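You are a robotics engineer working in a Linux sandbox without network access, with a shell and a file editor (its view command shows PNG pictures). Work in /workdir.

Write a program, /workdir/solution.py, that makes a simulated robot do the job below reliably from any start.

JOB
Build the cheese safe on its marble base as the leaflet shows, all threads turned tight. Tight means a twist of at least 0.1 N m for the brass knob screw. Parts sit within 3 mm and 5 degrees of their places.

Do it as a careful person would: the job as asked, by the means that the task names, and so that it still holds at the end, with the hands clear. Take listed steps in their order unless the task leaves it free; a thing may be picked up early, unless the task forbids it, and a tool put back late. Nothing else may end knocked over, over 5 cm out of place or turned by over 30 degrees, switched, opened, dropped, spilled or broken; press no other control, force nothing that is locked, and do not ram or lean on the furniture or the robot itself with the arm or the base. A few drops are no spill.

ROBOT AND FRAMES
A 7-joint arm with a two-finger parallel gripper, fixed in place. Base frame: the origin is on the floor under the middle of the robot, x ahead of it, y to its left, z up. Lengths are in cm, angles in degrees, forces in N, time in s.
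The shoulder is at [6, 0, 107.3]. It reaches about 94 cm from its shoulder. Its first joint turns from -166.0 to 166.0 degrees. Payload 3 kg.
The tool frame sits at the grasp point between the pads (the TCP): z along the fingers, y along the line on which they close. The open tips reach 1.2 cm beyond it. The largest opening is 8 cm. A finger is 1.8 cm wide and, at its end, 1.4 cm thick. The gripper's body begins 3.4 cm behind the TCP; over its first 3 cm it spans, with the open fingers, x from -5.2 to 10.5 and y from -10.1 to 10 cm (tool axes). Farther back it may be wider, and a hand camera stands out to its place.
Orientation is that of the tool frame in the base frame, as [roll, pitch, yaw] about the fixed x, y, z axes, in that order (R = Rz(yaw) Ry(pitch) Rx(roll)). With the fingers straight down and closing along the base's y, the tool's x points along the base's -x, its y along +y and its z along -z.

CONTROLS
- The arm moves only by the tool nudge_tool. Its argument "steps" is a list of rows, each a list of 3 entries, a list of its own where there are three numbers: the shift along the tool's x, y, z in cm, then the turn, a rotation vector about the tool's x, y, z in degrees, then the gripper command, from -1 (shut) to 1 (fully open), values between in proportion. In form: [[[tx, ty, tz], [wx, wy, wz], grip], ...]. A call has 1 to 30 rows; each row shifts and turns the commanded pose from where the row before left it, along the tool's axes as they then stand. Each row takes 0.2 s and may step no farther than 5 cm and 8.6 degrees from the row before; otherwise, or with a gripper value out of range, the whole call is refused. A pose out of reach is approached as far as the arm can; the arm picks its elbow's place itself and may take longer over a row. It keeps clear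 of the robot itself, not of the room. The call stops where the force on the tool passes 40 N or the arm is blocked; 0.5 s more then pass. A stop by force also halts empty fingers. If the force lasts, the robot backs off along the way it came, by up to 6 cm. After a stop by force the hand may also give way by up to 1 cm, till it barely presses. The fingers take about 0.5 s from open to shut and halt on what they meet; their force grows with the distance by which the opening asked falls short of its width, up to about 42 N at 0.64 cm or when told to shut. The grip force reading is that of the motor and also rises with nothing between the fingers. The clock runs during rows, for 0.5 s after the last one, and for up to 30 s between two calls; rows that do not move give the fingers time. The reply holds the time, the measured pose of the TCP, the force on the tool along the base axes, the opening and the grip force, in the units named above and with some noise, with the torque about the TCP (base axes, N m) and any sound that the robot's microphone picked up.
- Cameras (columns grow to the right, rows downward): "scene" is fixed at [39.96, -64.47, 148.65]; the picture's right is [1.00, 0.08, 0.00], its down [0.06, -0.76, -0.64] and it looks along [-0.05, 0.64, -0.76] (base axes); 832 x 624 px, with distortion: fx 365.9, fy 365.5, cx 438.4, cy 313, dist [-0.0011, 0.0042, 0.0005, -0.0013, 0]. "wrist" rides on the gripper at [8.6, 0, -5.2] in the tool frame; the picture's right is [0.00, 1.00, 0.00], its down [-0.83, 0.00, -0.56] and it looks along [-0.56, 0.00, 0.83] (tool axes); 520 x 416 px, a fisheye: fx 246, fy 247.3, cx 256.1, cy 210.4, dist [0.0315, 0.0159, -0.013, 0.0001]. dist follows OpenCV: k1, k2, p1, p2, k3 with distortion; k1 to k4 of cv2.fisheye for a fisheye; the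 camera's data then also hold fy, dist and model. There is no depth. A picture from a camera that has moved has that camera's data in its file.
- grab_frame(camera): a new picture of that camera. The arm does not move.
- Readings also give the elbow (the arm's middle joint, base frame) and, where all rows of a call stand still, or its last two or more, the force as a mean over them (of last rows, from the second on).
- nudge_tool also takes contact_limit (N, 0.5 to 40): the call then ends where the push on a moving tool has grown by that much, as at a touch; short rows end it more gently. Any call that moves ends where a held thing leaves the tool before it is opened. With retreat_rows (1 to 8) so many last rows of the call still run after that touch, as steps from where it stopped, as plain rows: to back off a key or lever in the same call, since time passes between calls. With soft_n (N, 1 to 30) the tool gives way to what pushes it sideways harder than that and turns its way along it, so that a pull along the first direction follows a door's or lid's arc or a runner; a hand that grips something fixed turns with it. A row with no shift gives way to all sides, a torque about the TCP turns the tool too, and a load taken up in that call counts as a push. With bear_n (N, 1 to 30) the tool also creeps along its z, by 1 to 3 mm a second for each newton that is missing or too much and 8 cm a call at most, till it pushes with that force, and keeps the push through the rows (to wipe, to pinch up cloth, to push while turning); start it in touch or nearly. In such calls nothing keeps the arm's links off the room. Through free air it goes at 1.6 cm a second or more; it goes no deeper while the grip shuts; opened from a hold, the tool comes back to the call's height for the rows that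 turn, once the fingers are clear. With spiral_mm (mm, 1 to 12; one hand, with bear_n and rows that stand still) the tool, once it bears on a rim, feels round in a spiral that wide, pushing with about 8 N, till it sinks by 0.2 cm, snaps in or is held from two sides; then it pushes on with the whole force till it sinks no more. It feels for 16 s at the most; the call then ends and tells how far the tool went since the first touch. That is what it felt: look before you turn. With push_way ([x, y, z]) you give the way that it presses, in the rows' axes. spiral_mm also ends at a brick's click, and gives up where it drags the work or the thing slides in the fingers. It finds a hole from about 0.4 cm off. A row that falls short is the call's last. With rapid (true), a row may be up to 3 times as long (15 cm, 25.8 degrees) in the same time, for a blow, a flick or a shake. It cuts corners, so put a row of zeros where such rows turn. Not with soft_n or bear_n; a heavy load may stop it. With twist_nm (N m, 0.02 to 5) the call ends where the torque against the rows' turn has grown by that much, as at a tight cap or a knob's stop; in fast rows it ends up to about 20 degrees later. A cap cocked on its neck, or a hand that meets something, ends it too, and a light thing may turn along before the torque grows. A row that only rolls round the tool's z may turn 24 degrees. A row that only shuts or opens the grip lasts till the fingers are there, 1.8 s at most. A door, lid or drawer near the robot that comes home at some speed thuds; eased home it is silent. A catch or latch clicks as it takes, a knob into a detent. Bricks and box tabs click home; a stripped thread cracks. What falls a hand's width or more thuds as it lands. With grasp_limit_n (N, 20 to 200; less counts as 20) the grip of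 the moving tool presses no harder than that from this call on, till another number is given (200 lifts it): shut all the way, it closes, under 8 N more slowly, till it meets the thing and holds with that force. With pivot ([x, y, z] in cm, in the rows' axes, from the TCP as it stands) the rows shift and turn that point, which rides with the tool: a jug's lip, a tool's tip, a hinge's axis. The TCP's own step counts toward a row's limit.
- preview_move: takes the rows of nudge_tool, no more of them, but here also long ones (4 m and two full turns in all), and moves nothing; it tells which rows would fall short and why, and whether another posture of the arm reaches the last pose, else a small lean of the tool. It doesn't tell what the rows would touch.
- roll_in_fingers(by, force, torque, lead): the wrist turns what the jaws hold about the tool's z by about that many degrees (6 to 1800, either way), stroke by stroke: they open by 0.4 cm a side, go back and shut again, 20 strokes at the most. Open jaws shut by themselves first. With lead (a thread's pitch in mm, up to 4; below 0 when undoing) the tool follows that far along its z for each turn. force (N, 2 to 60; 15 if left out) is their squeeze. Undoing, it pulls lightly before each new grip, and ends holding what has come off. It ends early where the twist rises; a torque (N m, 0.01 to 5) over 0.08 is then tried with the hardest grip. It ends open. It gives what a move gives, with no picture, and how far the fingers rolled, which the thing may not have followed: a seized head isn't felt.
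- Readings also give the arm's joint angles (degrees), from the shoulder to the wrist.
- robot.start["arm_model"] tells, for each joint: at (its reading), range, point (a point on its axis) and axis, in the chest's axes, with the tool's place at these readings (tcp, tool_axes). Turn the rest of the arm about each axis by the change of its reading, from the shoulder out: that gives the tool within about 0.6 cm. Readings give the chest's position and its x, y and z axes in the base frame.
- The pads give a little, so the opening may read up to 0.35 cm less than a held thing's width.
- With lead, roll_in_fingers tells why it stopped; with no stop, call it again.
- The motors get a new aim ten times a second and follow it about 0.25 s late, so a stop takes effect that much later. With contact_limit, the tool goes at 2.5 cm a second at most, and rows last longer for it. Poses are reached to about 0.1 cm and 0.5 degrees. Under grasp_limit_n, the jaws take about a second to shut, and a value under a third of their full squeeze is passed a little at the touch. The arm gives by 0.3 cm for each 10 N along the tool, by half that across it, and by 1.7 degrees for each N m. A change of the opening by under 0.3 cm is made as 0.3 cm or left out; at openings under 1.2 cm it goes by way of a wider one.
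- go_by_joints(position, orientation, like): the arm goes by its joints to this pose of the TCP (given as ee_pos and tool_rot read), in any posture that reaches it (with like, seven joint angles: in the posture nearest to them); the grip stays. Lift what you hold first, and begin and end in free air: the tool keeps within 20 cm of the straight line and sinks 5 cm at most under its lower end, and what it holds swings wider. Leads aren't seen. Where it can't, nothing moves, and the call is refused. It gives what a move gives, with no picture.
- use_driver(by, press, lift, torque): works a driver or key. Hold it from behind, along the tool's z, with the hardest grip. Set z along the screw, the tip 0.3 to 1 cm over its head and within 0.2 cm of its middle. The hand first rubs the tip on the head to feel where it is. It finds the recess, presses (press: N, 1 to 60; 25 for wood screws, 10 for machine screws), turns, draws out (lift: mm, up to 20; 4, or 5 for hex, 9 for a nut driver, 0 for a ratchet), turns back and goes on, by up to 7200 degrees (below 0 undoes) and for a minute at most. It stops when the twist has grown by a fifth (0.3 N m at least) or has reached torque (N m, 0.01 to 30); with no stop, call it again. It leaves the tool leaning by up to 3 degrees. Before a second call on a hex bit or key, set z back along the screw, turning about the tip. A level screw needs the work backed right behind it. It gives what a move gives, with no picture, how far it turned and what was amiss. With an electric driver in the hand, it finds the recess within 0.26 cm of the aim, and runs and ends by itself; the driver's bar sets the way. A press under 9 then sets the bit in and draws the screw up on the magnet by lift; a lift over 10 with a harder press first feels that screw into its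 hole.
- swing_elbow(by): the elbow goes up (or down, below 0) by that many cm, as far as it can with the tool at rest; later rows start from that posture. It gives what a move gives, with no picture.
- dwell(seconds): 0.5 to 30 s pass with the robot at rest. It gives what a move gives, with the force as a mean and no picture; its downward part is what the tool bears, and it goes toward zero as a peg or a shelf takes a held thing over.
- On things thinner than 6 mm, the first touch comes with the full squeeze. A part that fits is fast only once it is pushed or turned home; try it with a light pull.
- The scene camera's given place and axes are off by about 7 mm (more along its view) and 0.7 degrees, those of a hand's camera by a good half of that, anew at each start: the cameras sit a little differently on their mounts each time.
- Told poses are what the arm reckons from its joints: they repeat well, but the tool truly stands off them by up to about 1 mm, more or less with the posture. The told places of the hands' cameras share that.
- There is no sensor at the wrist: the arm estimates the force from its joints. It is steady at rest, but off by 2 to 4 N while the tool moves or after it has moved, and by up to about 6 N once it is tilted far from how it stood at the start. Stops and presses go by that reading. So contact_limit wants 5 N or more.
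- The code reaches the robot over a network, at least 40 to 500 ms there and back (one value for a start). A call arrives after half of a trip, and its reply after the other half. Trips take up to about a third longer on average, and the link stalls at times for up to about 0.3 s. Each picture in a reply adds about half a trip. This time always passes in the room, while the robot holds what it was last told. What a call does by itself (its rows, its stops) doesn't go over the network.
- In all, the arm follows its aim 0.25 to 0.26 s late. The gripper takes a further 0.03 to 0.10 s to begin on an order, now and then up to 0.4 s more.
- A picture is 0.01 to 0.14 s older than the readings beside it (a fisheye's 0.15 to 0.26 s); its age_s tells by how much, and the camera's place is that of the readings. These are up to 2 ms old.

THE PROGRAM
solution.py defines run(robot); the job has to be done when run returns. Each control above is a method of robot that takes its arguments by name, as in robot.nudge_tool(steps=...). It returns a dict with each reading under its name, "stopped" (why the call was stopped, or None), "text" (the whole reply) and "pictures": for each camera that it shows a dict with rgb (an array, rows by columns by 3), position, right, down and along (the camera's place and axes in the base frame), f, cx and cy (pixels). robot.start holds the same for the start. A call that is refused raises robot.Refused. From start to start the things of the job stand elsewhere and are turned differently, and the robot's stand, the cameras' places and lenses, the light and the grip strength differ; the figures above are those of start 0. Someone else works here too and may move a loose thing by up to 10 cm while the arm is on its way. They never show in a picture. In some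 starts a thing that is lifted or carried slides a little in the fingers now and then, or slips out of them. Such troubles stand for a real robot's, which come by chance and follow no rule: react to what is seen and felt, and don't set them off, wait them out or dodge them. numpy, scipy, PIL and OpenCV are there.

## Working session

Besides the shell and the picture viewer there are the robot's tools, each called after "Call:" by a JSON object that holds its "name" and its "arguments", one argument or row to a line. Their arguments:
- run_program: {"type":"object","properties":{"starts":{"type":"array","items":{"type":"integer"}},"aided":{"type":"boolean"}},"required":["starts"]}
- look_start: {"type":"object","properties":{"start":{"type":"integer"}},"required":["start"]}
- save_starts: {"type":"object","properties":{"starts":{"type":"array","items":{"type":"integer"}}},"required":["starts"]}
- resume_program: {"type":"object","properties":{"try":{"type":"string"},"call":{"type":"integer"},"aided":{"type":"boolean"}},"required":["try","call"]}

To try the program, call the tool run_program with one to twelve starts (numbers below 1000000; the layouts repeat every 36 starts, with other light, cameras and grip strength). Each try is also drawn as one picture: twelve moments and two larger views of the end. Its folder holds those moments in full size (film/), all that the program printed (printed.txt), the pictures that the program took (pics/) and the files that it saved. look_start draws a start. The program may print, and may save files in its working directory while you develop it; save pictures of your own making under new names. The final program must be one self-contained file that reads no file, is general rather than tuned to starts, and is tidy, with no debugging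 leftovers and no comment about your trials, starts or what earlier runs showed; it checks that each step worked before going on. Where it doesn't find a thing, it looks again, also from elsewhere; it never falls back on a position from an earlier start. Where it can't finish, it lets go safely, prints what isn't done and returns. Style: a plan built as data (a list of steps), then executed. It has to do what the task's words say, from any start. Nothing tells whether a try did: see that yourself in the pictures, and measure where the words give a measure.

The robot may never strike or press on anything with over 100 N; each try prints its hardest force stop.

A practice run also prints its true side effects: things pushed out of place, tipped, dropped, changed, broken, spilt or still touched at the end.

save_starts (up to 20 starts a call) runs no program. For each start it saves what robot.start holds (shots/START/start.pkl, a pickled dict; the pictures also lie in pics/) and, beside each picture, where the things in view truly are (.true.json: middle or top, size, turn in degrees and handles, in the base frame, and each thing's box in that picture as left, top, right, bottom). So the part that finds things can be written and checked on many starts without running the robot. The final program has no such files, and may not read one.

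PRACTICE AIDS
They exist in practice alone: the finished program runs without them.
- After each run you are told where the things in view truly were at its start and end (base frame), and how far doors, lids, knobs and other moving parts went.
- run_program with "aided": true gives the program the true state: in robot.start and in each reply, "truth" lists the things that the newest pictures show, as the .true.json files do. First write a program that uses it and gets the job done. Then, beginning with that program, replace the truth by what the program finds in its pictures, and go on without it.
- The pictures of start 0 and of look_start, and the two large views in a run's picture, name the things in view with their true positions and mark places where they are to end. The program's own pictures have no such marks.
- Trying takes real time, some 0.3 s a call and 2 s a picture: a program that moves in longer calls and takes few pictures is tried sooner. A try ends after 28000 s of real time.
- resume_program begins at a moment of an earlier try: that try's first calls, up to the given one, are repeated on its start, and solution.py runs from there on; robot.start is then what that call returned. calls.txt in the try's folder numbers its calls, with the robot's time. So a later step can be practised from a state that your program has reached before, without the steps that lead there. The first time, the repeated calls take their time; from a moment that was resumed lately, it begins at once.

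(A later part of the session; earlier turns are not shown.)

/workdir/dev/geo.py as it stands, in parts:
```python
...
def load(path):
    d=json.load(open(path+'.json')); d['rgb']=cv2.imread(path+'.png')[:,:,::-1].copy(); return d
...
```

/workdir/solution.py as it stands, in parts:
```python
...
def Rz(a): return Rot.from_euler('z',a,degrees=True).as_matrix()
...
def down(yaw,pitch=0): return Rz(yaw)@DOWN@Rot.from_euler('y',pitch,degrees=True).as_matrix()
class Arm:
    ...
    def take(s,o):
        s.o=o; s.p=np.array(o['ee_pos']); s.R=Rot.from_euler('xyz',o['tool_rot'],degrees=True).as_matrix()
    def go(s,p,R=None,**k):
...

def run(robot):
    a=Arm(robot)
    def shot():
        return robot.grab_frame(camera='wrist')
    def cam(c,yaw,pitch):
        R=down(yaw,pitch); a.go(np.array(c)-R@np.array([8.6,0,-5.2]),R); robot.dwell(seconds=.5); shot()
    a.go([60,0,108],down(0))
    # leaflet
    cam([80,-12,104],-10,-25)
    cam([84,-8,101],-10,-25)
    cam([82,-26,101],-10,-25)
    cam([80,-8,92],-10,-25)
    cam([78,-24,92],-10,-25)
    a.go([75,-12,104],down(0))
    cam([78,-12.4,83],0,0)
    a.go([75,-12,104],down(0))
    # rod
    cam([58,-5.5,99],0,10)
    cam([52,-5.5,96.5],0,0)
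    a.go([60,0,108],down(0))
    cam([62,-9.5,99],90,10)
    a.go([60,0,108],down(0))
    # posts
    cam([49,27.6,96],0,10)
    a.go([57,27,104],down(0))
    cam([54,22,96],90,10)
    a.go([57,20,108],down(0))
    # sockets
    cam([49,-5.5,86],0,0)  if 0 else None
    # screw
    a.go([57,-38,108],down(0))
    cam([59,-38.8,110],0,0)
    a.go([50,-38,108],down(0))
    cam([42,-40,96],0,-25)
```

View /workdir/view/a.png

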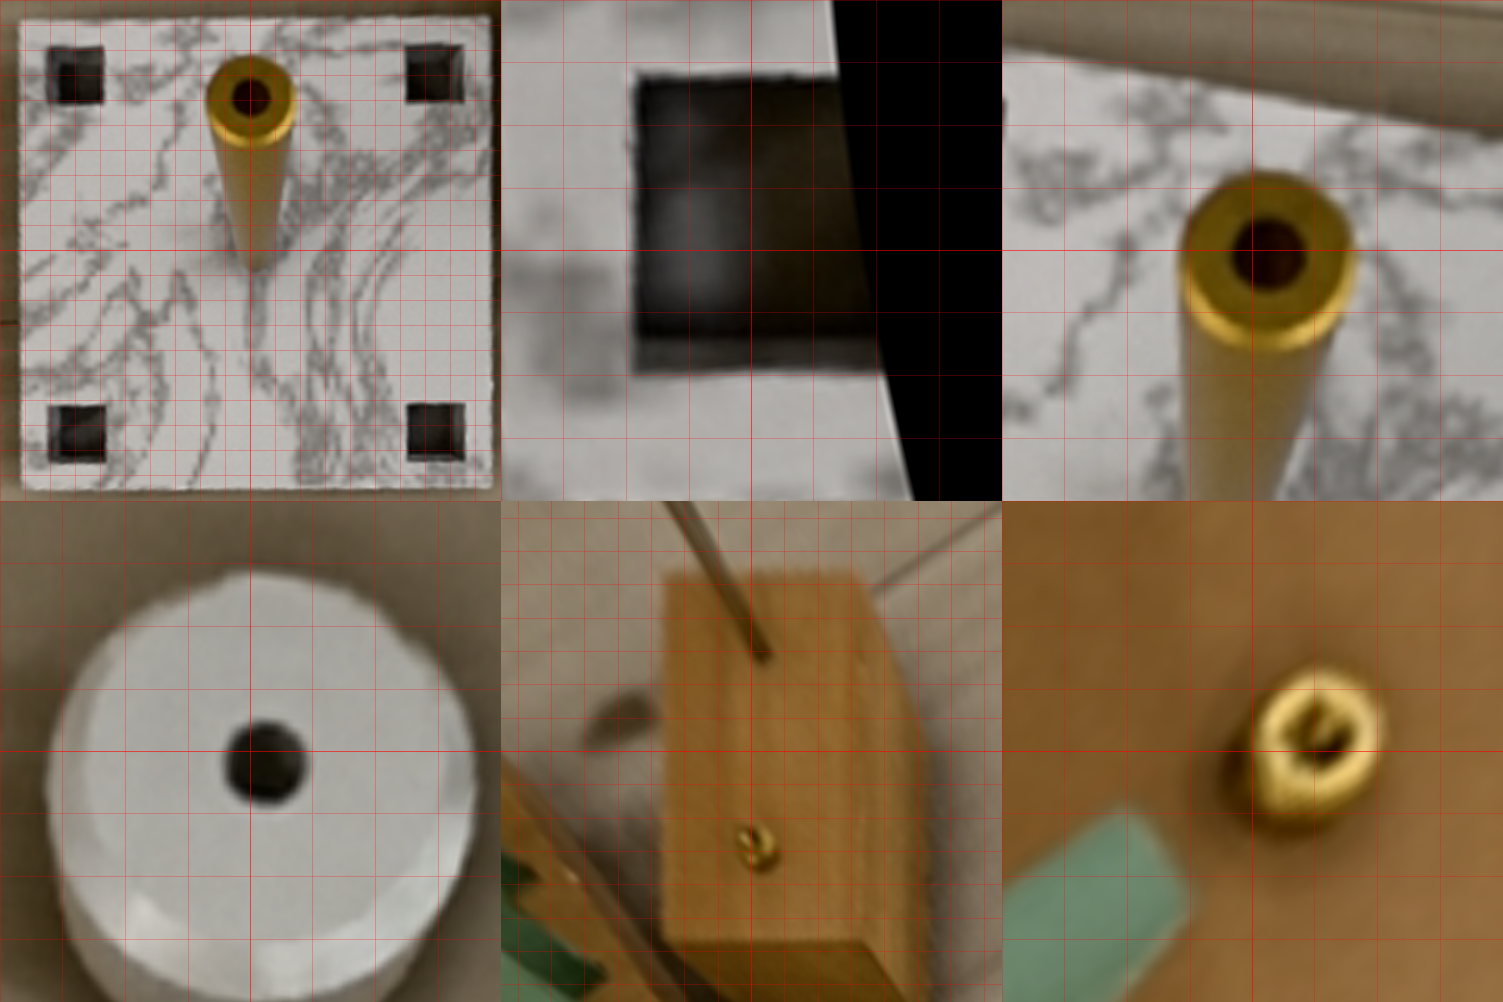

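```bash
cd /workdir; python3 - <<'E'
s=open('solution.py').read()
s=s[:s.index('def run(')]+'''
def run(robot):
    a=Arm(robot)
    def shot():
        return robot.grab_frame(camera='wrist')
    def st(tag):
        o=a.o; print(tag,o['clock'],o['ee_pos'],o['tool_rot'],o['wrist_force'],o['torque'],o['width'],o['grasp_force'])
    def rows(*r,**k):
        a.take(robot.nudge_tool(steps=[[list(t),list(w),a.grip] for t,w in r],**k))
    Z=([0,0,0],[0,0,0])
    a.go([45,-10,100],down(0)); st('go')
    for i in range(3): a.take(robot.dwell(seconds=.5)); st('dwell')
    for i in range(3): rows(Z); st('zero')
    for i in range(5): rows(([.02,0,0],[0,0,0])); st('x+.02')
    for i in range(5): rows(([-.02,0,0],[0,0,0])); st('x-.02')
    for i in range(4): rows(([0,.05,0],[0,0,0])); st('y+.05')
    for i in range(4): rows(([0,-.05,0],[0,0,0])); st('y-.05')
    for i in range(4): rows(([0,0,0],[0,.2,0])); st('wy+.2')
    for i in range(4): rows(([0,0,0],[0,-.2,0])); st('wy-.2')
    for i in range(4): rows(([0,0,1],[0,0,0])); st('z+1')
    rows(*[([0,0,-1],[0,0,0])]*4); st('z-4')
    for g in (0.5,0,-.4,-.5,-1,1):
        a.grip=g; rows(Z); st(g); shot()
    print(a.o['text'])
    print(robot.preview_move(steps=[[[-45,0,20],[0,0,0],1]])['text'])
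'''
open('solution.py','w').write(s)
E
```

```text
(no output)
```

Call:
{"name": "run_program", "arguments": {
  "starts": [0]
}}

```text
start 0: the program ran to its end; ended at 44 s after 51 calls; force stops 0; side effects: none; picture: runs/006_start0/film.png
truly, at the start (base frame, cm): marble base middle [62.0, -5.5, 82.1], turned -95.0 degrees; beech spacer sleeve middle [49.3, -22.2, 76.1], turned 12.0 degrees; round cheese shelf middle [57.6, 13.0, 75.1], turned -101.0 degrees; grooved post middle [50.9, 30.3, 80.8], turned -84.0 degrees; grooved post middle [51.6, 24.3, 80.8], turned -84.0 degrees; grooved post middle [57.5, 25.0, 80.8], turned -84.0 degrees; grooved post middle [56.8, 30.9, 80.8], turned -84.0 degrees; gauze panel middle [62.0, -25.8, 79.7], turned -90.0 degrees; gauze panel middle [66.0, -25.7, 79.7], turned -90.0 degrees; gauze panel middle [70.0, -25.7, 79.7], turned -90.0 degrees; gauze panel middle [74.0, -25.7, 79.7], turned -90.0 degrees; green safe roof middle [75.4, 20.2, 75.4], turned 2.0 degrees; white china knob middle [82.7, -12.4, 75.0], turned 5.0 degrees; brass knob screw middle [63.7, -38.8, 78.0], turned -125.0 degrees; post holder middle [54.2, 27.6, 75.1], turned -84.0 degrees
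truly, at the end (base frame, cm): marble base middle [62.0, -5.5, 82.1], turned -95.0 degrees; beech spacer sleeve middle [49.3, -22.2, 76.1], turned 12.0 degrees; round cheese shelf middle [57.6, 13.0, 75.1], turned -101.0 degrees; grooved post middle [50.9, 30.3, 80.8], turned -84.0 degrees; grooved post middle [51.6, 24.3, 80.8], turned -84.0 degrees; grooved post middle [57.5, 25.0, 80.8], turned -84.0 degrees; grooved post middle [56.8, 30.9, 80.8], turned -84.0 degrees; gauze panel middle [62.0, -25.8, 79.7], turned -90.0 degrees; gauze panel middle [66.0, -25.7, 79.7], turned -90.0 degrees; gauze panel middle [70.0, -25.7, 79.7], turned -90.0 degrees; gauze panel middle [74.0, -25.7, 79.7], turned -90.0 degrees; green safe roof middle [75.4, 20.2, 75.4], turned 2.0 degrees; white china knob middle [82.7, -12.4, 75.0], turned 5.0 degrees; brass knob screw middle [63.7, -38.8, 78.0], turned -125.0 degrees; panel holder middle [68.0, -25.7, 75.3], turned -90.0 degrees; cross screwdriver middle [68.5, -42.1, 84.8], turned 141.0 degrees
0.0] [0.0, 0.8, -0.6] [-0.01, 0.11, 0.03] 8.0 0.0
wy+.2 24.6 [44.98, -9.98, 99.98] [180.0, 0.0, 180.0] [0.0, 0.9, -0.5] [-0.01, 0.1, 0.02] 8.0 0.1
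wy+.2 25.6 [44.99, -9.97, 99.98] [-180.0, -0.5, 180.0] [-0.4, 0.6, -1.0] [-0.02, 0.01, 0.11] 8.0 0.0
wy+.2 26.4 [44.99, -9.97, 99.98] [-180.0, -0.5, 180.0] [-0.6, 0.6, -0.9] [-0.02, 0.0, 0.11] 8.0 0.0
wy+.2 27.3 [44.99, -9.97, 99.98] [-180.0, -0.5, 180.0] [-0.5, 0.5, -1.0] [-0.01, 0.0, 0.1] 8.0 0.1
wy-.2 28.1 [44.99, -9.97, 99.98] [-180.0, -0.5, 180.0] [-0.4, 0.4, -0.8] [0.0, 0.01, 0.09] 8.0 0.1
wy-.2 29.0 [44.99, -9.97, 99.98] [-180.0, -0.5, 180.0] [-0.6, 0.7, -0.8] [-0.03, 0.0, 0.11] 8.0 0.0
wy-.2 29.8 [44.99, -9.97, 99.98] [-180.0, -0.5, 180.0] [-0.4, 0.6, -1.0] [-0.01, 0.02, 0.11] 8.0 0.0
wy-.2 30.7 [44.98, -9.97, 99.98] [180.0, 0.0, 180.0] [-0.3, 0.4, -0.4] [-0.02, 0.11, 0.05] 8.0 0.0
z+1 31.5 [44.99, -9.97, 98.96] [180.0, 0.0, 180.0] [0.1, -0.6, 0.2] [0.04, 0.08, 0.16] 8.0 0.0
z+1 32.4 [44.98, -10.0, 98.02] [180.0, 0.0, 180.0] [0.1, 0.7, 0.2] [-0.09, 0.06, 0.08] 8.0 0.0
z+1 33.2 [44.98, -10.01, 97.04] [180.0, 0.0, 180.0] [0.8, 1.2, 0.6] [-0.07, 0.08, 0.18] 8.0 0.0
z+1 34.0 [44.97, -10.02, 96.0] [180.0, 0.0, 180.0] [0.0, 1.4, -0.7] [-0.1, 0.03, 0.22] 8.0 0.0
z-4 35.5 [44.96, -10.02, 100.02] [180.0, 0.0, 180.0] [0.6, 0.7, -1.1] [-0.04, 0.08, -0.04] 8.0 0.1
0.5 36.5 [44.96, -10.0, 100.02] [180.0, 0.0, 180.0] [0.7, 1.0, -1.1] [-0.06, 0.1, -0.01] 6.01 0.1
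0 37.7 [44.96, -10.01, 100.02] [180.0, 0.0, 180.0] [0.6, 0.9, -1.0] [-0.06, 0.09, -0.02] 4.0 0.1
-0.4 38.9 [44.96, -10.01, 100.02] [180.0, 0.0, 179.9] [0.7, 1.0, -0.9] [-0.06, 0.09, -0.02] 2.41 0.0
-0.5 40.5 [44.96, -10.01, 100.02] [180.0, 0.0, 179.9] [0.6, 1.1, -1.0] [-0.08, 0.07, -0.02] 2.0 0.1
-1 41.7 [44.96, -10.01, 100.02] [180.0, 0.0, 180.0] [0.7, 1.1, -1.0] [-0.07, 0.08, -0.02] 0.0 32.8
1 43.2 [44.97, -10.01, 100.02] [180.0, 0.0, 179.9] [0.6, 0.9, -0.9] [-0.06, 0.09, -0.02] 7.98 0.1
clock: 43.2
ee_pos: [44.97, -10.01, 100.02]
tool_rot: [180.0, 0.0, 179.9]
wrist_force: [0.6, 0.9, -0.9]
mean force: [0.64, 1.0, -1.02]
torque: [-0.06, 0.09, -0.02]
width: 7.98
grasp_force: 0.1
joint angles: [17.2, -23.0, -31.9, 150.6, -15.5, 50.3, -2.5]
elbow: [1.68, -5.91, 139.13]
joints allow a turn about the tool's z of: [130.0, -240.0]
chest position: [0.01, -0.01, 107.31]
chest axes: [[1.0, 0.0, 0.0], [0.0, 1.0, 0.0], [0.0, 0.0, 1.0]]
would fall short: row 1 (row 1: the arm is stretched; short by 4.4 cm and 0.0 degrees; no clear posture reaches the last pose from here)
```

```bash
cd /workdir; cat $(ls -d runs/* | tail -1)/printed.txt | head -32
```

```text
go [ 45. -10. 100.] err [-0.08 -0.03  0.02] [ 0.2  0.  -0. ] None 2.6 [16.4, -22.8, -31.1, 150.5, -14.8, 50.3, -3.1] []
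go 2.6 [44.92, -10.03, 100.02] [179.8, 0.0, 180.0] [0.4, 1.0, -1.4] [-0.18, 0.21, 0.05] 8.0 0.0
dwell 3.8 [44.95, -10.0, 99.98] [180.0, 0.0, 180.0] [0.4, 1.0, -1.0] [-0.12, 0.12, 0.11] 8.0 0.1
dwell 4.9 [44.95, -10.0, 99.98] [180.0, 0.0, 180.0] [0.4, 0.7, -1.4] [-0.08, 0.11, 0.09] 8.0 0.1
dwell 6.0 [44.95, -10.0, 99.98] [180.0, 0.0, 180.0] [0.4, 0.8, -1.1] [-0.1, 0.13, 0.1] 8.0 0.2
zero 6.9 [44.95, -10.0, 99.98] [180.0, 0.0, 180.0] [0.5, 0.9, -1.3] [-0.11, 0.14, 0.1] 8.0 0.0
zero 7.7 [44.95, -10.0, 99.98] [180.0, 0.0, 180.0] [0.5, 0.7, -1.2] [-0.1, 0.13, 0.1] 8.0 0.1
zero 8.6 [44.95, -10.0, 99.98] [180.0, 0.0, 180.0] [0.6, 0.9, -1.1] [-0.1, 0.14, 0.1] 8.0 0.0
x+.02 9.4 [44.95, -10.0, 99.98] [180.0, 0.0, 179.9] [0.5, 0.8, -1.2] [-0.11, 0.13, 0.1] 8.0 0.1
x+.02 10.3 [44.95, -10.0, 99.98] [180.0, 0.0, 179.9] [0.4, 1.0, -1.3] [-0.12, 0.13, 0.11] 8.0 0.0
x+.02 11.1 [44.87, -10.0, 99.97] [180.0, 0.0, 180.0] [0.0, 0.8, -1.2] [-0.19, 0.14, 0.01] 8.0 0.0
x+.02 12.0 [44.84, -9.98, 99.99] [180.0, 0.0, 180.0] [0.2, 0.6, -1.0] [-0.1, 0.15, 0.05] 8.0 0.1
x+.02 12.8 [44.84, -9.98, 99.99] [180.0, 0.0, 180.0] [0.3, 0.8, -1.0] [-0.12, 0.17, 0.06] 8.0 0.0
x-.02 13.6 [44.84, -9.98, 99.99] [180.0, 0.0, 180.0] [0.4, 0.6, -0.7] [-0.1, 0.17, 0.07] 8.0 0.1
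x-.02 14.4 [44.84, -9.98, 99.99] [180.0, 0.0, 180.0] [0.4, 0.8, -0.9] [-0.11, 0.16, 0.06] 8.0 0.1
x-.02 15.3 [44.84, -9.98, 99.99] [180.0, 0.0, 180.0] [0.2, 0.6, -1.0] [-0.08, 0.14, 0.06] 8.0 0.0
x-.02 16.1 [44.97, -10.0, 99.97] [180.0, 0.0, 180.0] [-0.3, 0.4, -0.9] [-0.01, 0.15, 0.09] 8.0 0.1
x-.02 17.0 [44.96, -10.0, 99.97] [180.0, 0.0, 180.0] [-0.1, 0.3, -1.0] [0.02, 0.17, 0.1] 8.0 0.0
y+.05 17.8 [44.96, -10.0, 99.97] [180.0, 0.0, 180.0] [-0.4, 0.4, -1.0] [0.01, 0.14, 0.09] 8.0 0.0
y+.05 18.6 [44.96, -9.89, 99.99] [180.0, 0.0, 180.0] [-0.3, 0.6, -0.4] [-0.07, 0.07, 0.05] 8.0 0.1
y+.05 19.5 [44.96, -9.89, 99.99] [180.0, 0.0, 180.0] [-0.3, 0.5, -0.5] [-0.05, 0.07, 0.05] 8.0 0.2
y+.05 20.4 [44.95, -9.79, 100.0] [180.0, 0.0, 180.0] [-0.3, 0.4, -0.6] [-0.11, 0.02, 0.07] 8.0 0.1
y-.05 21.2 [44.95, -9.79, 100.0] [180.0, 0.0, 180.0] [-0.3, 0.5, -0.4] [-0.11, 0.02, 0.08] 8.0 0.1
y-.05 22.1 [44.97, -9.89, 99.98] [180.0, 0.0, 179.9] [0.0, 0.6, -0.6] [-0.07, 0.16, 0.07] 8.0 0.0
y-.05 22.9 [44.97, -9.89, 99.98] [180.0, 0.0, 180.0] [0.0, 0.4, -0.7] [-0.05, 0.16, 0.08] 8.0 0.1
y-.05 23.7 [44.98, -9.98, 99.98] [180.0, 0.0, 180.0] [0.0, 0.8, -0.6] [-0.01, 0.11, 0.03] 8.0 0.0
wy+.2 24.6 [44.98, -9.98, 99.98] [180.0, 0.0, 180.0] [0.0, 0.9, -0.5] [-0.01, 0.1, 0.02] 8.0 0.1
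wy+.2 25.6 [44.99, -9.97, 99.98] [-180.0, -0.5, 180.0] [-0.4, 0.6, -1.0] [-0.02, 0.01, 0.11] 8.0 0.0
wy+.2 26.4 [44.99, -9.97, 99.98] [-180.0, -0.5, 180.0] [-0.6, 0.6, -0.9] [-0.02, 0.0, 0.11] 8.0 0.0
wy+.2 27.3 [44.99, -9.97, 99.98] [-180.0, -0.5, 180.0] [-0.5, 0.5, -1.0] [-0.01, 0.0, 0.1] 8.0 0.1
wy-.2 28.1 [44.99, -9.97, 99.98] [-180.0, -0.5, 180.0] [-0.4, 0.4, -0.8] [0.0, 0.01, 0.09] 8.0 0.1
wy-.2 29.0 [44.99, -9.97, 99.98] [-180.0, -0.5, 180.0] [-0.6, 0.7, -0.8] [-0.03, 0.0, 0.11] 8.0 0.0
```

```bash
cd /workdir; mkdir -p src
cat > src/a_geometry.py <<'E'
"""Builds the cheese safe on its marble base.

Parts are found in the wrist camera's pictures and measured by fitting their edges. The camera's
mount is calibrated on the base first. Lengths are in cm, angles in degrees, forces in N.
"""
import cv2
import numpy as np
from scipy.spatial.transform import Rotation

# ---------------------------------------------------------------------------------- geometry

X, Y, Z = np.eye(3)


def turn(vector):
    """The rotation matrix of a rotation vector."""
    return Rotation.from_rotvec(np.asarray(vector, float), degrees=True).as_matrix()


def turn_of(matrix):
    """The rotation vector of a rotation matrix."""
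    return Rotation.from_matrix(matrix).as_rotvec(degrees=True)


def unit(v):
    v = np.asarray(v, float)
    return v / (np.linalg.norm(v, axis=-1, keepdims=True) + 1e-12)


def norm(v):
    return float(np.linalg.norm(v))


def wrap(angle, period=360.0):
    return (angle + period / 2) % period - period / 2


def heading(v):
    return float(np.degrees(np.arctan2(v[1], v[0])))


def toward(angle):
    return turn(angle * Z) @ X


def angle_between(a, b):
    return float(np.degrees(np.arctan2(norm(np.cross(a, b)), np.dot(a, b))))


def swing(a, b):
    """The smallest rotation that takes direction a to direction b."""
    return turn(unit(np.cross(a, b)) * angle_between(a, b))


class Pose:
    """A place and an orientation."""

    def __init__(self, p=(0, 0, 0), R=None):
        self.p = np.array(p, float)
        self.R = np.eye(3) if R is None else np.array(R, float)

    @staticmethod
    def upright(p, yaw=0.0):
        return Pose(p, turn(yaw * Z))

    def __matmul__(self, other):
        return Pose(self.p + self.R @ other.p, self.R @ other.R)

    def __call__(self, points):
        return np.asarray(points, float) @ self.R.T + self.p

    def inverse(self):
        return Pose(-self.R.T @ self.p, self.R.T)

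    def shifted(self, by):
        return Pose(self.p + by, self.R)

    def raised(self, by):
        return self.shifted(by * Z)

    def varied(self, x):
        """Shifted by x[:3] and turned by x[3:], both in its own axes."""
        return self @ Pose(x[:3], turn(x[3:6]))

    def gap(self, other):
        """The distance and the angle to another pose."""
        return norm(self.p - other.p), norm(turn_of(self.R.T @ other.R))

    @property
    def yaw(self):
        return heading(self.R[:, 0])

    @property
    def lean(self):
        return angle_between(self.R[:, 2], Z)

E
cat > src/b_shapes.py <<'E'

# ------------------------------------------------------------------------------------ shapes

# What tells an edge's inside from its outside, as weights on the picture's red, green and blue.
ANY, DARK, GREEN, WHITE, BLUE = np.array([[0, 0, 0], [-0.58, -0.58, -0.58], [-1.6, 1.6, 0],
                                          [-0.2, 0.2, 1.0], [-1.0, -0.2, 1.2]])


class Shape:
    """A part as points on its edges and as convex solids that hide what lies behind them."""

    def __init__(self):
        self.rows = np.zeros((0, 12))   # point, tangent, inward direction, contrast
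        self.walls = []                 # round walls: their outlines depend on the viewpoint
        self.solids = []                # each as (plane normals, plane offsets)

    def add(self, points, tangents, inward, contrast):
        columns = np.broadcast_arrays(points, tangents, inward, contrast)
        self.rows = np.vstack([self.rows, np.hstack(columns)])
        return self

    def line(self, a, b, step, inward=Z, contrast=ANY):
        a, b = np.array(a, float), np.array(b, float)
        n = max(1, round(norm(b - a) / step))
        share = (np.arange(n)[:, None] + 1.0) / (n + 1)
        return self.add(a + share * (b - a), unit(b - a), inward, contrast)

    def outline(self, corners, z, step, contrast=ANY):
        """A level polygon, given anticlockwise."""
        points = np.array([(x, y, z) for x, y in corners])
        for a, b in zip(points, np.roll(points, -1, 0)):
            self.line(a, b, step, np.cross(Z, unit(b - a)), contrast)
        return self

    def ring(self, radius, z, count, contrast=ANY, centre=(0, 0)):
        out = np.array([toward(360 * (i + 0.5) / count) for i in range(count)])
        return self.add(radius * out + (*centre, z), np.cross(Z, out), -out, contrast)

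    def block(self, low, high):
        self.solids.append((np.vstack([np.eye(3), -np.eye(3)]), np.r_[high, -np.array(low)]))
        return self

    def drum(self, radius, low, high):
        normals = np.array([toward(a) for a in range(0, 360, 18)] + [Z, -Z])
        self.solids.append((normals, np.r_[np.full(20, radius * 0.985), high, -low]))
        return self

    def wall(self, profile, step, contrast=ANY):
        """The outline of a round wall through the (height, radius) pairs of the profile."""
        heights, radii = np.array(profile, float).T
        z = np.arange(heights[0] + step / 2, heights[-1], step)
        radius = np.interp(z, heights, radii)
        slope = (np.interp(z + 0.02, heights, radii) - np.interp(z - 0.02, heights, radii)) / 0.04
        self.walls.append((z, radius, slope, contrast))
        return self

    def prism(self, corners, low, high, step, contrast=ANY, upright_step=None):
        self.outline(corners, high, step, contrast)
        self.outline(corners, low, step, contrast)
        for x, y in corners:
            self.line((x, y, low), (x, y, high), upright_step or step, -unit([x, y, 0]))
        return self

    def edges(self, eye):
        """The edge rows as seen from a point in the shape's own frame."""
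        rows = [self.rows]
        distance, facing = max(np.hypot(eye[0], eye[1]), 1e-6), unit(eye * (1, 1, 0))
        for z, radius, slope, contrast in self.walls:
            cos = (radius + slope * (eye[2] - z)) / distance
            keep = np.abs(cos) < 0.9
            cos, sin = cos[keep, None], np.sqrt(1 - cos[keep, None] ** 2)
            for side in (1, -1):
                out = cos * facing + side * sin * np.cross(Z, facing)
                rows.append(np.hstack([out * radius[keep, None] + z[keep, None] * Z,
                                       unit(Z + slope[keep, None] * out), -out,
                                       np.broadcast_to(contrast, out.shape)]))
        return np.vstack(rows)

    def hides(self, eye, points, margin):
        """Which points lie behind the solids, grown by the margin; all in the shape's frame."""
        hidden = np.zeros(len(points), bool)
        for normals, offsets in self.solids:
            room = offsets + margin - normals @ eye
            rate = (points - eye) @ normals.T
            at = room / np.where(np.abs(rate) < 1e-9, 1e-9, rate)
            enters = np.where(rate < -1e-9, at, 0).max(1)
            leaves = np.where(rate >= -1e-9, at, 1).min(1)
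            hidden |= enters < np.minimum(leaves, 1)
        return hidden


def rectangle(length, width, x=0.0, y=0.0):
    return [(x + i * length / 2, y + j * width / 2) for i, j in ((1, 1), (-1, 1), (-1, -1), (1, -1))]

E
cat > src/d_vision.py <<'E'

# ------------------------------------------------------------------------------------ vision

def hand_shape(opening):
    """The fingers and the palm in the tool's frame, as far as they block the wrist camera."""
    hand, inner = Shape().block((-30, -30, -30), (2.6, 30, -3.3)), opening / 2
    for side in (1, -1):
        for half, near, far, low, high in ((1.0, 0.0, 1.5, -1.2, 1.25), (1.15, 0.5, 2.4, -2.2, -0.3),
                                           (1.3, 0.2, 3.0, -4.0, -1.6)):
            ys = sorted((side * (inner + near), side * (inner + far)))
            hand.block((-half, ys[0], low), (half, ys[1], high))
    return hand


class View:
    """A wrist picture with the camera's pose, corrected by the calibrated mount."""

    def __init__(self, picture, tool, opening, mount):
        self.image = picture["rgb"].astype(np.float32)
        self.smooth = cv2.GaussianBlur(self.image, (0, 0), 0.7)
        axes = np.array([picture[name] for name in ("right", "down", "along")], float).T
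        self.told = Pose(picture["position"], Rotation.from_matrix(axes).as_matrix())
        self.focal = np.array([picture["f"], picture["fy"]])
        self.centre = np.array([picture["cx"], picture["cy"]])
        self.distortion = np.r_[1, picture["dist"]][::-1]
        self.tool, self.hand = tool, hand_shape(opening)
        self.blockers = []              # (shape, pose) of known things that may be in the way
        self.set_mount(mount)

    def set_mount(self, mount):
        self.camera = self.told.varied(mount)

    def project(self, points, camera=None):
        q = (camera or self.camera).inverse()(points)
        radius = np.hypot(q[..., 0], q[..., 1]) + 1e-12
        angle = np.arctan2(radius, q[..., 2])
        scale = angle * np.polyval(self.distortion, np.minimum(angle, 1.6) ** 2) / radius
        return q[..., :2] * scale[..., None] * self.focal + self.centre

    def shows(self, points, border=5):
        """Which points lie in the picture and are not behind the hand."""
        uv = self.project(points)
        height, width = self.image.shape[:2]
        inside = (uv > border).all(-1) & (uv < (width - 1 - border, height - 1 - border)).all(-1)
        inside &= np.linalg.norm(uv - (width / 2, height / 2), axis=-1) < width / 2 - 3 - border
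        to_tool = self.tool.inverse()
        return inside & ~self.hand.hides(to_tool(self.camera.p), to_tool(points), 0.12)

    def sample(self, uv, image=None):
        uv = np.asarray(uv, np.float32)
        return cv2.remap(self.smooth if image is None else image, uv[..., 0], uv[..., 1],
                         cv2.INTER_CUBIC, borderMode=cv2.BORDER_REPLICATE)

    def sight(self, shape, pose):
        """The edges of a shape that this view should show: points, normals in the picture, contrasts."""
        eye = pose.inverse()(self.camera.p)
        rows = shape.edges(eye)
        rows = rows[~shape.hides(eye, rows[:, :3], -0.03)]
        points = pose(rows[:, :3])
        keep = self.shows(points)
        for other, place in self.blockers:
            back = place.inverse()
            keep &= ~other.hides(back(self.camera.p), back(points), 0.1)
        rows, points = rows[keep], points[keep]
        uv = self.project(points)
        along = self.project(points + 0.02 * rows[:, 3:6] @ pose.R.T) - uv
        inward = self.project(points + 0.02 * rows[:, 6:9] @ pose.R.T) - uv
        normals = unit(along)[:, ::-1] * (1, -1)
        normals *= np.where((normals * inward).sum(1) < 0, -1, 1)[:, None]
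        return rows[:, :3], uv, normals, rows[:, 9:]

    def profiles(self, uv, normals, contrasts, reach):
        """How strongly an edge shows at each half pixel along each normal, from -reach to reach."""
        offsets = np.arange(-reach - 0.5, reach + 0.75, 0.5)
        line = uv[:, None] + offsets[None, :, None] * normals[:, None]
        side = normals[:, None, ::-1] * (1, -1)
        colours = sum(self.sample(line + s * side) for s in (-1.2, 0, 1.2)) / 3
        slope = colours[:, 2:] - colours[:, :-2]
        grey = slope.mean(-1, keepdims=True)
        plain = np.sqrt(3 * grey[..., 0] ** 2 + 4 * ((slope - grey) ** 2).sum(-1))
        signed = np.maximum((slope * contrasts[:, None]).sum(-1), 0)
        return offsets[1:-1], np.where(contrasts.any(1)[:, None], signed, plain)

    def match(self, uv, normals, contrasts, reach):
        """The best edge along each normal: its offset in pixels and its strength."""
        offsets, strength = self.profiles(uv, normals, contrasts, reach + 0.5)
        left, middle, right = strength[:, :-2], strength[:, 1:-1], strength[:, 2:]
        peaks = np.where((middle >= left) & (middle > right), middle, 0)
        best = (np.sqrt(peaks) * np.exp(-0.5 * (offsets[1:-1] / reach) ** 2)).argmax(1)
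        i = np.arange(len(uv))
        a, b, c = left[i, best], middle[i, best], right[i, best]
        fine = np.clip(0.5 * (a - c) / np.minimum(a - 2 * b + c, -1e-6), -0.5, 0.5)
        return offsets[1:-1][best] + 0.5 * fine, peaks[i, best]


class Fit:
    """The outcome of an edge fit."""

    def __init__(self, x, errors, strengths):
        self.x, self.count = x, len(errors)
        self.agreeing = (np.abs(errors) < 0.8) & (strengths > 2.5)
        self.quality = float(self.agreeing.mean()) if self.count else 0.0
        self.pose = None


def fit_edges(sightings, spread, reaches, start=None):
    """Fits parameters x, whose prior is zero with the given spread, to the edges in the pictures.

    Each sighting is (view, shape, place); place(x) gives the shape's pose and the camera's.
    """
    spread = np.array(spread, float)
    free = np.flatnonzero(spread > 0)
    x = np.zeros(len(spread)) if start is None else np.array(start, float)
    errors = strengths = np.zeros(0)
    for reach in reaches:
        found = []
        for view, shape, place in sightings:
            pose, view.camera = place(x)
            points, uv, normals, contrasts = view.sight(shape, pose)
            if len(points):
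                offsets, strength = view.match(uv, normals, contrasts, reach)
                found.append((view, place, points, normals, (uv * normals).sum(1) + offsets, strength))
        if not found:
            return Fit(x, np.zeros(0), np.zeros(0))

        def residuals(x):
            parts = []
            for view, place, points, normals, aims, _ in found:
                pose, camera = place(x)
                parts.append((view.project(pose(points), camera) * normals).sum(1) - aims)
            return np.concatenate(parts)

        strengths = np.concatenate([entry[-1] for entry in found])
        errors = residuals(x)
        slopes = np.array([residuals(x + 1e-3 * np.eye(len(x))[i]) - errors for i in free]).T / 1e-3
        trust = strengths ** 2 / (strengths ** 2 + 36)
        prior, step = spread[free] ** -2, np.zeros(len(free))
        for scale in np.geomspace(reach, max(0.35, reach / 5), 6):
            weights = trust / (1 + ((errors + slopes @ step) / scale) ** 2) ** 2
            step = -np.linalg.solve(slopes.T @ (slopes * weights[:, None]) + np.diag(prior),
                                    slopes.T @ (weights * errors) + prior * x[free])
        x[free] += step
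        errors = errors + slopes @ step
    return Fit(x, errors, strengths)


def fit_pose(views, shape, pose, spread, reaches=(4, 3, 2, 1.5, 1.5), pivot=(0, 0, 0)):
    """Refines a shape's pose; the spread says how far it may shift and turn about its pivot."""
    before, after = pose @ Pose(pivot), Pose(-np.array(pivot, float))
    fit = fit_edges([(view, shape, lambda x, view=view: (before.varied(x) @ after, view.camera))
                     for view in views], spread, reaches)
    fit.pose = before.varied(fit.x) @ after
    return fit

E
python3 - <<'E'
s=open('solution.py').read()
s=s[:s.index('def run(')]+'''
def run(robot):
    a=Arm(robot); log=[]
    def shot(tag):
        a.take(robot.dwell(seconds=.5)); o=robot.grab_frame(camera='wrist'); log.append((tag,{k:v for k,v in a.o.items() if k not in('truth','pictures')},o['pictures']['wrist'],o['truth'])); return o['truth']
    def find(n): return [t for t in T if t['name'].endswith(n)]
    a.go([55,0,108],down(0)); T=shot('top')
    def around(tag,c,z,dist,yaws,pitch=0,safe=104):
        for y in yaws:
            R=down(y,pitch); p=np.array([c[0],c[1],z])-dist*Rz(y)[:,0]
            a.go([*a.p[:2],max(safe,a.p[2])],a.R)
            if abs((y-a.yaw))>150: a.go([*p[:2],max(safe,z)],down((y+a.yaw)/2))
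            a.go([*p[:2],max(safe,z)],R); a.yaw=y; a.go(p,R); shot(tag)
    a.yaw=0
    b=find('base')[0]['centre']
    around('base',b,97,0,[-80,0,90,170],0,97)
    around('base',b,97,-6,[170,90,0,-80],25,97)
    around('base',b,100,14,[0],-25,100)
    around('base',b,106,0,[0],0,100)
    around('posts',find('holder')[0]['centre'],91,0,[0,90,180],0,91)
    around('shelf',find('shelf')[0]['centre'],84,0,[90,0],0,96)
    around('roof',find('roof')[0]['centre'],85,0,[0,90],0,96)
    around('knob',find('knob')[0]['centre'],81,0,[0],0,100)
    around('knob',find('knob')[0]['centre'],90,0,[90],0,100)
    around('sleeve',find('sleeve')[0]['centre'],82,0,[0,-80],0,100)
    around('panel',[66,-25.7],89,0,[0,-90],0,100)
    around('panel',[62,-25.7],89,3,[30],0,100)
    around('driver',[68.5,-42.1],99,0,[0,-90,90],0,100)
    around('driver',[68.5,-42.1],92,16,[-30],-10,102)
    pickle.dump(log,open('log.pkl','wb'))
'''
open('solution.py','w').write(s)
E
```

```text
(no output)
```

Call:
{"name": "run_program", "arguments": {
  "starts": [0],
  "aided": true
}}

```text
start 0: the program ran to its end; ended at 183 s after 144 calls; force stops 0; side effects: none; picture: runs/007_start0/film.png
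truly, at the start (base frame, cm): marble base middle [62.0, -5.5, 82.1], turned -95.0 degrees; beech spacer sleeve middle [49.3, -22.2, 76.1], turned 12.0 degrees; round cheese shelf middle [57.6, 13.0, 75.1], turned -101.0 degrees; grooved post middle [50.9, 30.3, 80.8], turned -84.0 degrees; grooved post middle [51.6, 24.3, 80.8], turned -84.0 degrees; grooved post middle [57.5, 25.0, 80.8], turned -84.0 degrees; grooved post middle [56.8, 30.9, 80.8], turned -84.0 degrees; gauze panel middle [62.0, -25.8, 79.7], turned -90.0 degrees; gauze panel middle [66.0, -25.7, 79.7], turned -90.0 degrees; gauze panel middle [70.0, -25.7, 79.7], turned -90.0 degrees; gauze panel middle [74.0, -25.7, 79.7], turned -90.0 degrees; green safe roof middle [75.4, 20.2, 75.4], turned 2.0 degrees; white china knob middle [82.7, -12.4, 75.0], turned 5.0 degrees; brass knob screw middle [63.7, -38.8, 78.0], turned -125.0 degrees; post holder middle [54.2, 27.6, 75.1], turned -84.0 degrees
truly, at the end (base frame, cm): marble base middle [62.0, -5.5, 82.1], turned -95.0 degrees; beech spacer sleeve middle [49.3, -22.2, 76.1], turned 12.0 degrees; grooved post middle [57.5, 25.0, 80.8], turned -84.0 degrees; grooved post middle [56.8, 30.9, 80.8], turned -84.0 degrees; gauze panel middle [62.0, -25.8, 79.7], turned -90.0 degrees; gauze panel middle [66.0, -25.7, 79.7], turned -90.0 degrees; gauze panel middle [70.0, -25.7, 79.7], turned -90.0 degrees; gauze panel middle [74.0, -25.7, 79.7], turned -90.0 degrees; green safe roof middle [75.4, 20.2, 75.4], turned 2.0 degrees; white china knob middle [82.7, -12.4, 75.0], turned 5.0 degrees; brass knob screw middle [63.7, -38.8, 78.0], turned -125.0 degrees; cross screwdriver middle [68.5, -42.1, 84.8], turned 141.0 degrees; screwdriver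 holder middle [66.2, -40.6, 76.2], turned -125.0 degrees; panel holder middle [68.0, -25.7, 75.3], turned -90.0 degrees
 23.6, 23.0, 98.9, -10.6, 59.8, -16.6] []
go [ 66.  -25.7  89. ] err [0.09 0.02 0.05] [-0.   0.2 -0.1] None 139.3 [-41.0, 32.0, 19.8, 103.2, -14.1, 47.0, -14.3] []
go [ 66.05 -25.68 100.  ] err [-0.04 -0.04 -0.02] [0. 0. 0.] None 141.9 [-43.8, 23.4, 23.5, 99.5, -10.5, 59.1, -16.5] []
go [ 66.  -25.7 100. ] err [ 0.04  0.01 -0.01] [ 0.2  0.2 -0.2] None 144.9 [-31.0, 21.9, 8.9, 99.7, -4.0, 58.4, 69.6] []
go [ 66.  -25.7  89. ] err [-0.02 -0.01  0.12] [-0.2 -0.1  0. ] None 146.2 [-31.7, 30.7, 9.4, 103.3, -6.5, 46.7, 70.8] []
go [ 65.96 -25.71 100.  ] err [-0.02  0.02  0.08] [ 0.   0.1 -0. ] None 148.8 [-31.5, 22.0, 9.4, 99.4, -4.0, 59.2, 69.3] []
go [ 59.4 -27.2 100. ] err [ 0.01 -0.03 -0.12] [0.2 0.1 0.4] None 152.4 [-49.1, 14.1, 23.3, 112.5, -6.6, 54.8, -53.0] []
go [ 59.4 -27.2  89. ] err [-0.05  0.01 -0.08] [-0.2 -0.3  0.1] None 153.8 [-48.9, 24.4, 22.6, 116.3, -14.3, 41.9, -47.5] []
go [ 59.36 -27.2  100.  ] err [0.   0.05 0.05] [-0.1  0.1 -0.4] None 156.4 [-50.4, 13.9, 24.8, 112.8, -7.4, 54.6, -51.6] []
go [ 68.5 -42.1 100. ] err [ 0.07  0.02 -0.06] [ 0.3  0.  -0.2] None 158.0 [-43.2, 43.9, 14.7, 64.8, -10.3, 72.6, -29.3] []
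go [ 68.5 -42.1  99. ] err [ 0.   -0.02  0.05] [-0.2  0.   0.3] None 158.9 [-43.2, 43.8, 14.5, 66.4, -10.7, 70.9, -29.4] []
go [ 68.49 -42.11 100.  ] err [-0.02 -0.02 -0.01] [0. 0. 0.] None 161.1 [-43.1, 43.5, 14.5, 65.5, -10.6, 72.1, -29.6] []
go [ 68.5 -42.1 100. ] err [-0.04 -0.08 -0.03] [ 0.1  0.1 -0.1] None 164.1 [-34.6, 42.7, 1.0, 65.7, -0.7, 71.5, 56.4] []
go [ 68.5 -42.1  99. ] err [0.03 0.1  0.05] [0.1 0.1 0.1] None 164.9 [-34.5, 42.9, 1.0, 66.8, -0.7, 70.2, 56.4] []
go [ 68.51 -42.01 100.  ] err [-0.03  0.01 -0.01] [0. 0. 0.] None 167.1 [-34.5, 42.4, 0.9, 66.1, -0.7, 71.3, 56.3] []
go [ 68.5 -42.1 100. ] err [ 0.07 -0.05 -0.05] [ 0.2 -0.1  0.3] None 170.2 [-44.2, 44.3, 16.3, 64.6, -11.7, 72.9, -29.1] []
go [ 68.5 -42.1 100. ] err [ 0.   -0.01 -0.07] [ 0.1 -0.   0. ] None 173.2 [-51.5, 46.1, 28.4, 64.8, -21.0, 73.9, -114.9] []
go [ 68.5 -42.1  99. ] err [-0.09  0.02 -0.02] [ 0.1 -0.1 -0.2] None 174.1 [-51.7, 46.2, 28.2, 66.1, -21.1, 72.5, -114.5] []
go [ 68.43 -42.08 102.  ] err [-0.01 -0.05  0.11] [-0.1  0.   0. ] None 176.4 [-51.1, 45.3, 28.3, 62.9, -20.4, 76.3, -115.1] []
go [ 54.64 -34.1  102.  ] err [ 0.06 -0.03 -0.08] [ 0.07  0.1  -0.2 ] None 180.3 [-52.4, 6.8, 17.5, 121.3, -1.6, 42.2, -3.9] []
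go [ 54.64 -34.1   92.  ] err [-0.02  0.08  0.08] [ 0.1 -0.  -0. ] None 181.5 [-53.2, 16.5, 17.9, 125.1, -7.8, 29.4, 0.1] []
```

```bash
cd /workdir; cat > dev/lib.py <<'E'
import glob,pickle,sys
for _f in sorted(glob.glob('/workdir/src/*.py')): exec(compile(open(_f).read(),_f,'exec'))
def tool_of(o): return Pose(o['ee_pos'],Rotation.from_euler('xyz',o['tool_rot'],degrees=True).as_matrix())
def save(name,ims,cols=None):
    cols=cols or len(ims); H=max(i.shape[0] for i in ims);W=max(i.shape[1] for i in ims)
    ims=[cv2.copyMakeBorder(np.clip(i,0,255).astype(np.uint8),0,H-i.shape[0],0,W-i.shape[1],0) for i in ims]
    while len(ims)%cols: ims.append(ims[0]*0)
    cv2.imwrite('/workdir/view/'+name+'.png',np.vstack([np.hstack(ims[i:i+cols]) for i in range(0,len(ims),cols)])[:,:,::-1])
def overlay(v,items,size=500,pad=15,box=None):
    S=[v.sight(s,p) for s,p in items]; uv=np.vstack([s[1] for s in S]+[np.zeros((0,2))])
    if box is None:
        if len(uv)==0: box=(0,0,520)
        else:
            lo,hi=uv.min(0)-pad,uv.max(0)+pad; w=(hi-lo).max(); c=(lo+hi)/2; box=(c[0]-w/2,c[1]-w/2,w)
    k=size/box[2]; M=np.array([[k,0,-box[0]*k],[0,k,-box[1]*k]])
    im=np.clip(cv2.warpAffine(v.image,M,(size,size),flags=cv2.INTER_CUBIC),0,255).astype(np.uint8).copy()
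    for _,u,n,c in S:
        if len(u)==0: continue
        d,st=v.match(u,n,c,1.5)
        for p,dd,s in zip(u,d,st):
            q=(M@np.r_[p,1]*16).astype(int); cv2.circle(im,tuple(int(a) for a in q),22,(0,255,255) if abs(dd)<.8 and s>2.5 else (255,0,0),-1,cv2.LINE_AA,4)
    return im
def rect(v,pose,half,res,step=None):
    g=np.arange(-half,half+1e-9,res); P=pose(g[None,:,None]*X-g[:,None,None]*Y)
    im=np.clip(v.sample(v.project(P),v.image),0,255).astype(np.uint8).copy(); n=len(g)
    if step:
        for a in np.arange(-np.floor(half/step)*step,half,step):
            i=int(round((a+half)/res)); ov=im.copy(); cv2.line(ov,(i,0),(i,n),(255,0,0),1); cv2.line(ov,(0,i),(n,i),(255,0,0),1); w=.25 if abs(a)>1e-6 else .6; im=cv2.addWeighted(im,1-w,ov,w,0)
    return im
E
cat > dev/m1.py <<'E'
from lib import *
log=pickle.load(open('/workdir/runs/007_start0/log.pkl','rb'))
V={}
for tag,o,p,t in log:
    V.setdefault(tag,[]).append(View(p,tool_of(o),o['width'],np.zeros(6)))
    if tag=='base': print([(q['centre'],q['yaw']) for q in t if q['name']=='marble base'],(tool_of(o).inverse()@V[tag][-1].told).p.round(3))
def S(p,s=1,sy=None): return Pose(p,np.diag([s,s if sy is None else sy,1]))
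sock=Shape().outline(rectangle(2.3,2.3),0,.35,DARK)
out=Shape().outline(rectangle(18.4,18.4),0,.6,WHITE)
hole=Shape().ring(.3,0,16,DARK)
rod=Shape().wall([(4,.7),(15.5,.7)],.5); rodb=Shape().drum(.7,0,16.1)
B0=Pose.upright([62,-5.5,74],-95)
def mk(views):
    L=[]
    for v in views:
        v.blockers=[]
        def base(x): return B0.varied([x[6],x[7],x[8],0,0,x[9]])
        for i in(1,-1):
            for j in (1,-1): L.append((v,sock,lambda x,v=v,i=i,j=j:(base(x)@S([i*(7+x[10]),j*(7+x[10]),2.4+x[11]],1+x[12]/2.3),v.told.varied(x))))
        L.append((v,out,lambda x,v=v:(base(x)@S([0,0,2.4+x[11]],1+x[13]/18.4),v.told.varied(x))))
        L.append((v,hole,lambda x,v=v:(base(x)@S([0,0,16.1+x[14]],1+x[15]/.3),v.told.varied(x))))
        L.append((v,rod,lambda x,v=v:(base(x)@S([0,0,0],1+x[16]/.7),v.told.varied(x))))
    return L
sp=[.5]*3+[.7]*3+[1,1,0,2,.2,.3,.2,.2,.3,.1,.1]
np.set_printoptions(suppress=True,precision=3,linewidth=150)
for idx in (range(10),[0,1,2,3,8],[4,5,6,7,9]):
    f=fit_edges(mk([V['base'][i] for i in idx]),sp,(8,8,6,4,3,2,1.5,1.5))
    print(f.quality,f.count,'mount',f.x[:6],'pose',f.x[6:10],'pitch,top,sock,outline,rodtop,hole,rod',f.x[10:])
    if len(idx)==10: x=f.x
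pickle.dump(x,open('/tmp/x.pkl','wb'))
ims=[]
for v in V['base'][:9]:
    L=mk([v]); v.set_mount(x[:6]); ims.append(overlay(v,[(s,p(x)[0]) for _,s,p in L]))
    f=fit_edges(L,[0]*6+[1,1,1,2]+[0]*7,(2,1.5,1.5),x); print(f.x[6:10]-x[6:10],f.quality)
save('a',ims[:6],3)
E
cd dev; time python3 m1.py
```

```text
[([62.0, -5.5, 82.1], -95.0)] [ 8.752e+00 -4.000e-03 -5.255e+00]
[([62.0, -5.5, 82.1], -95.0)] [ 8.649  0.109 -5.275]
[([62.0, -5.5, 82.1], -95.0)] [ 8.521 -0.01  -5.265]
[([62.0, -5.5, 82.1], -95.0)] [ 8.618 -0.094 -5.265]
[([62.0, -5.5, 82.1], -95.0)] [ 8.656 -0.122 -5.288]
[([62.0, -5.5, 82.1], -95.0)] [ 8.598 -0.009 -5.291]
[([62.0, -5.5, 82.1], -95.0)] [ 8.653  0.11  -5.255]
[([62.0, -5.5, 82.1], -95.0)] [ 8.791  0.01  -5.235]
[([62.0, -5.5, 82.1], -95.0)] [ 8.613  0.107 -5.263]
[([62.0, -5.5, 82.1], -95.0)] [ 8.601  0.084 -5.3  ]
0.953862660944206 2796 mount [0.256 0.109 0.404 0.01  0.188 0.19 ] pose [-0.154 -0.011  0.     0.192] pitch,top,sock,outline,rodtop,hole,rod [ 0.012 -0.18  -0.043  0.01   0.197  0.314 -0.036]
0.9751677852348993 1490 mount [ 0.246  0.068  0.337 -0.145  0.221  0.126] pose [-0.149 -0.01   0.     0.257] pitch,top,sock,outline,rodtop,hole,rod [ 0.01  -0.125 -0.05   0.013  0.129 -0.045 -0.032]
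0.9686064318529862 1306 mount [ 0.299  0.101  0.39  -0.007  0.083  0.339] pose [-0.161 -0.011  0.     0.026] pitch,top,sock,outline,rodtop,hole,rod [ 0.009 -0.134 -0.038 -0.007  0.186  0.323 -0.039]
[ 0.004 -0.011 -0.025 -0.003] 0.9295302013422819
[-0.01  -0.004  0.001  0.009] 0.9697986577181208
[ 0.009  0.011 -0.004 -0.027] 0.9295302013422819
[ 0.024 -0.002  0.011 -0.013] 0.9664429530201343
[-0.013 -0.003  0.031 -0.014] 0.9841269841269841
[-0.001 -0.004 -0.004 -0.009] 0.9761904761904762
[-0.011  0.01  -0.001  0.027] 0.9722222222222222
[-0.005 -0.007  0.016 -0.011] 0.9722222222222222
[-0.002  0.023 -0.018 -0.006] 0.9395973154362416
real	0m4.205s
user	0m3.694s
sys	0m0.447s
```

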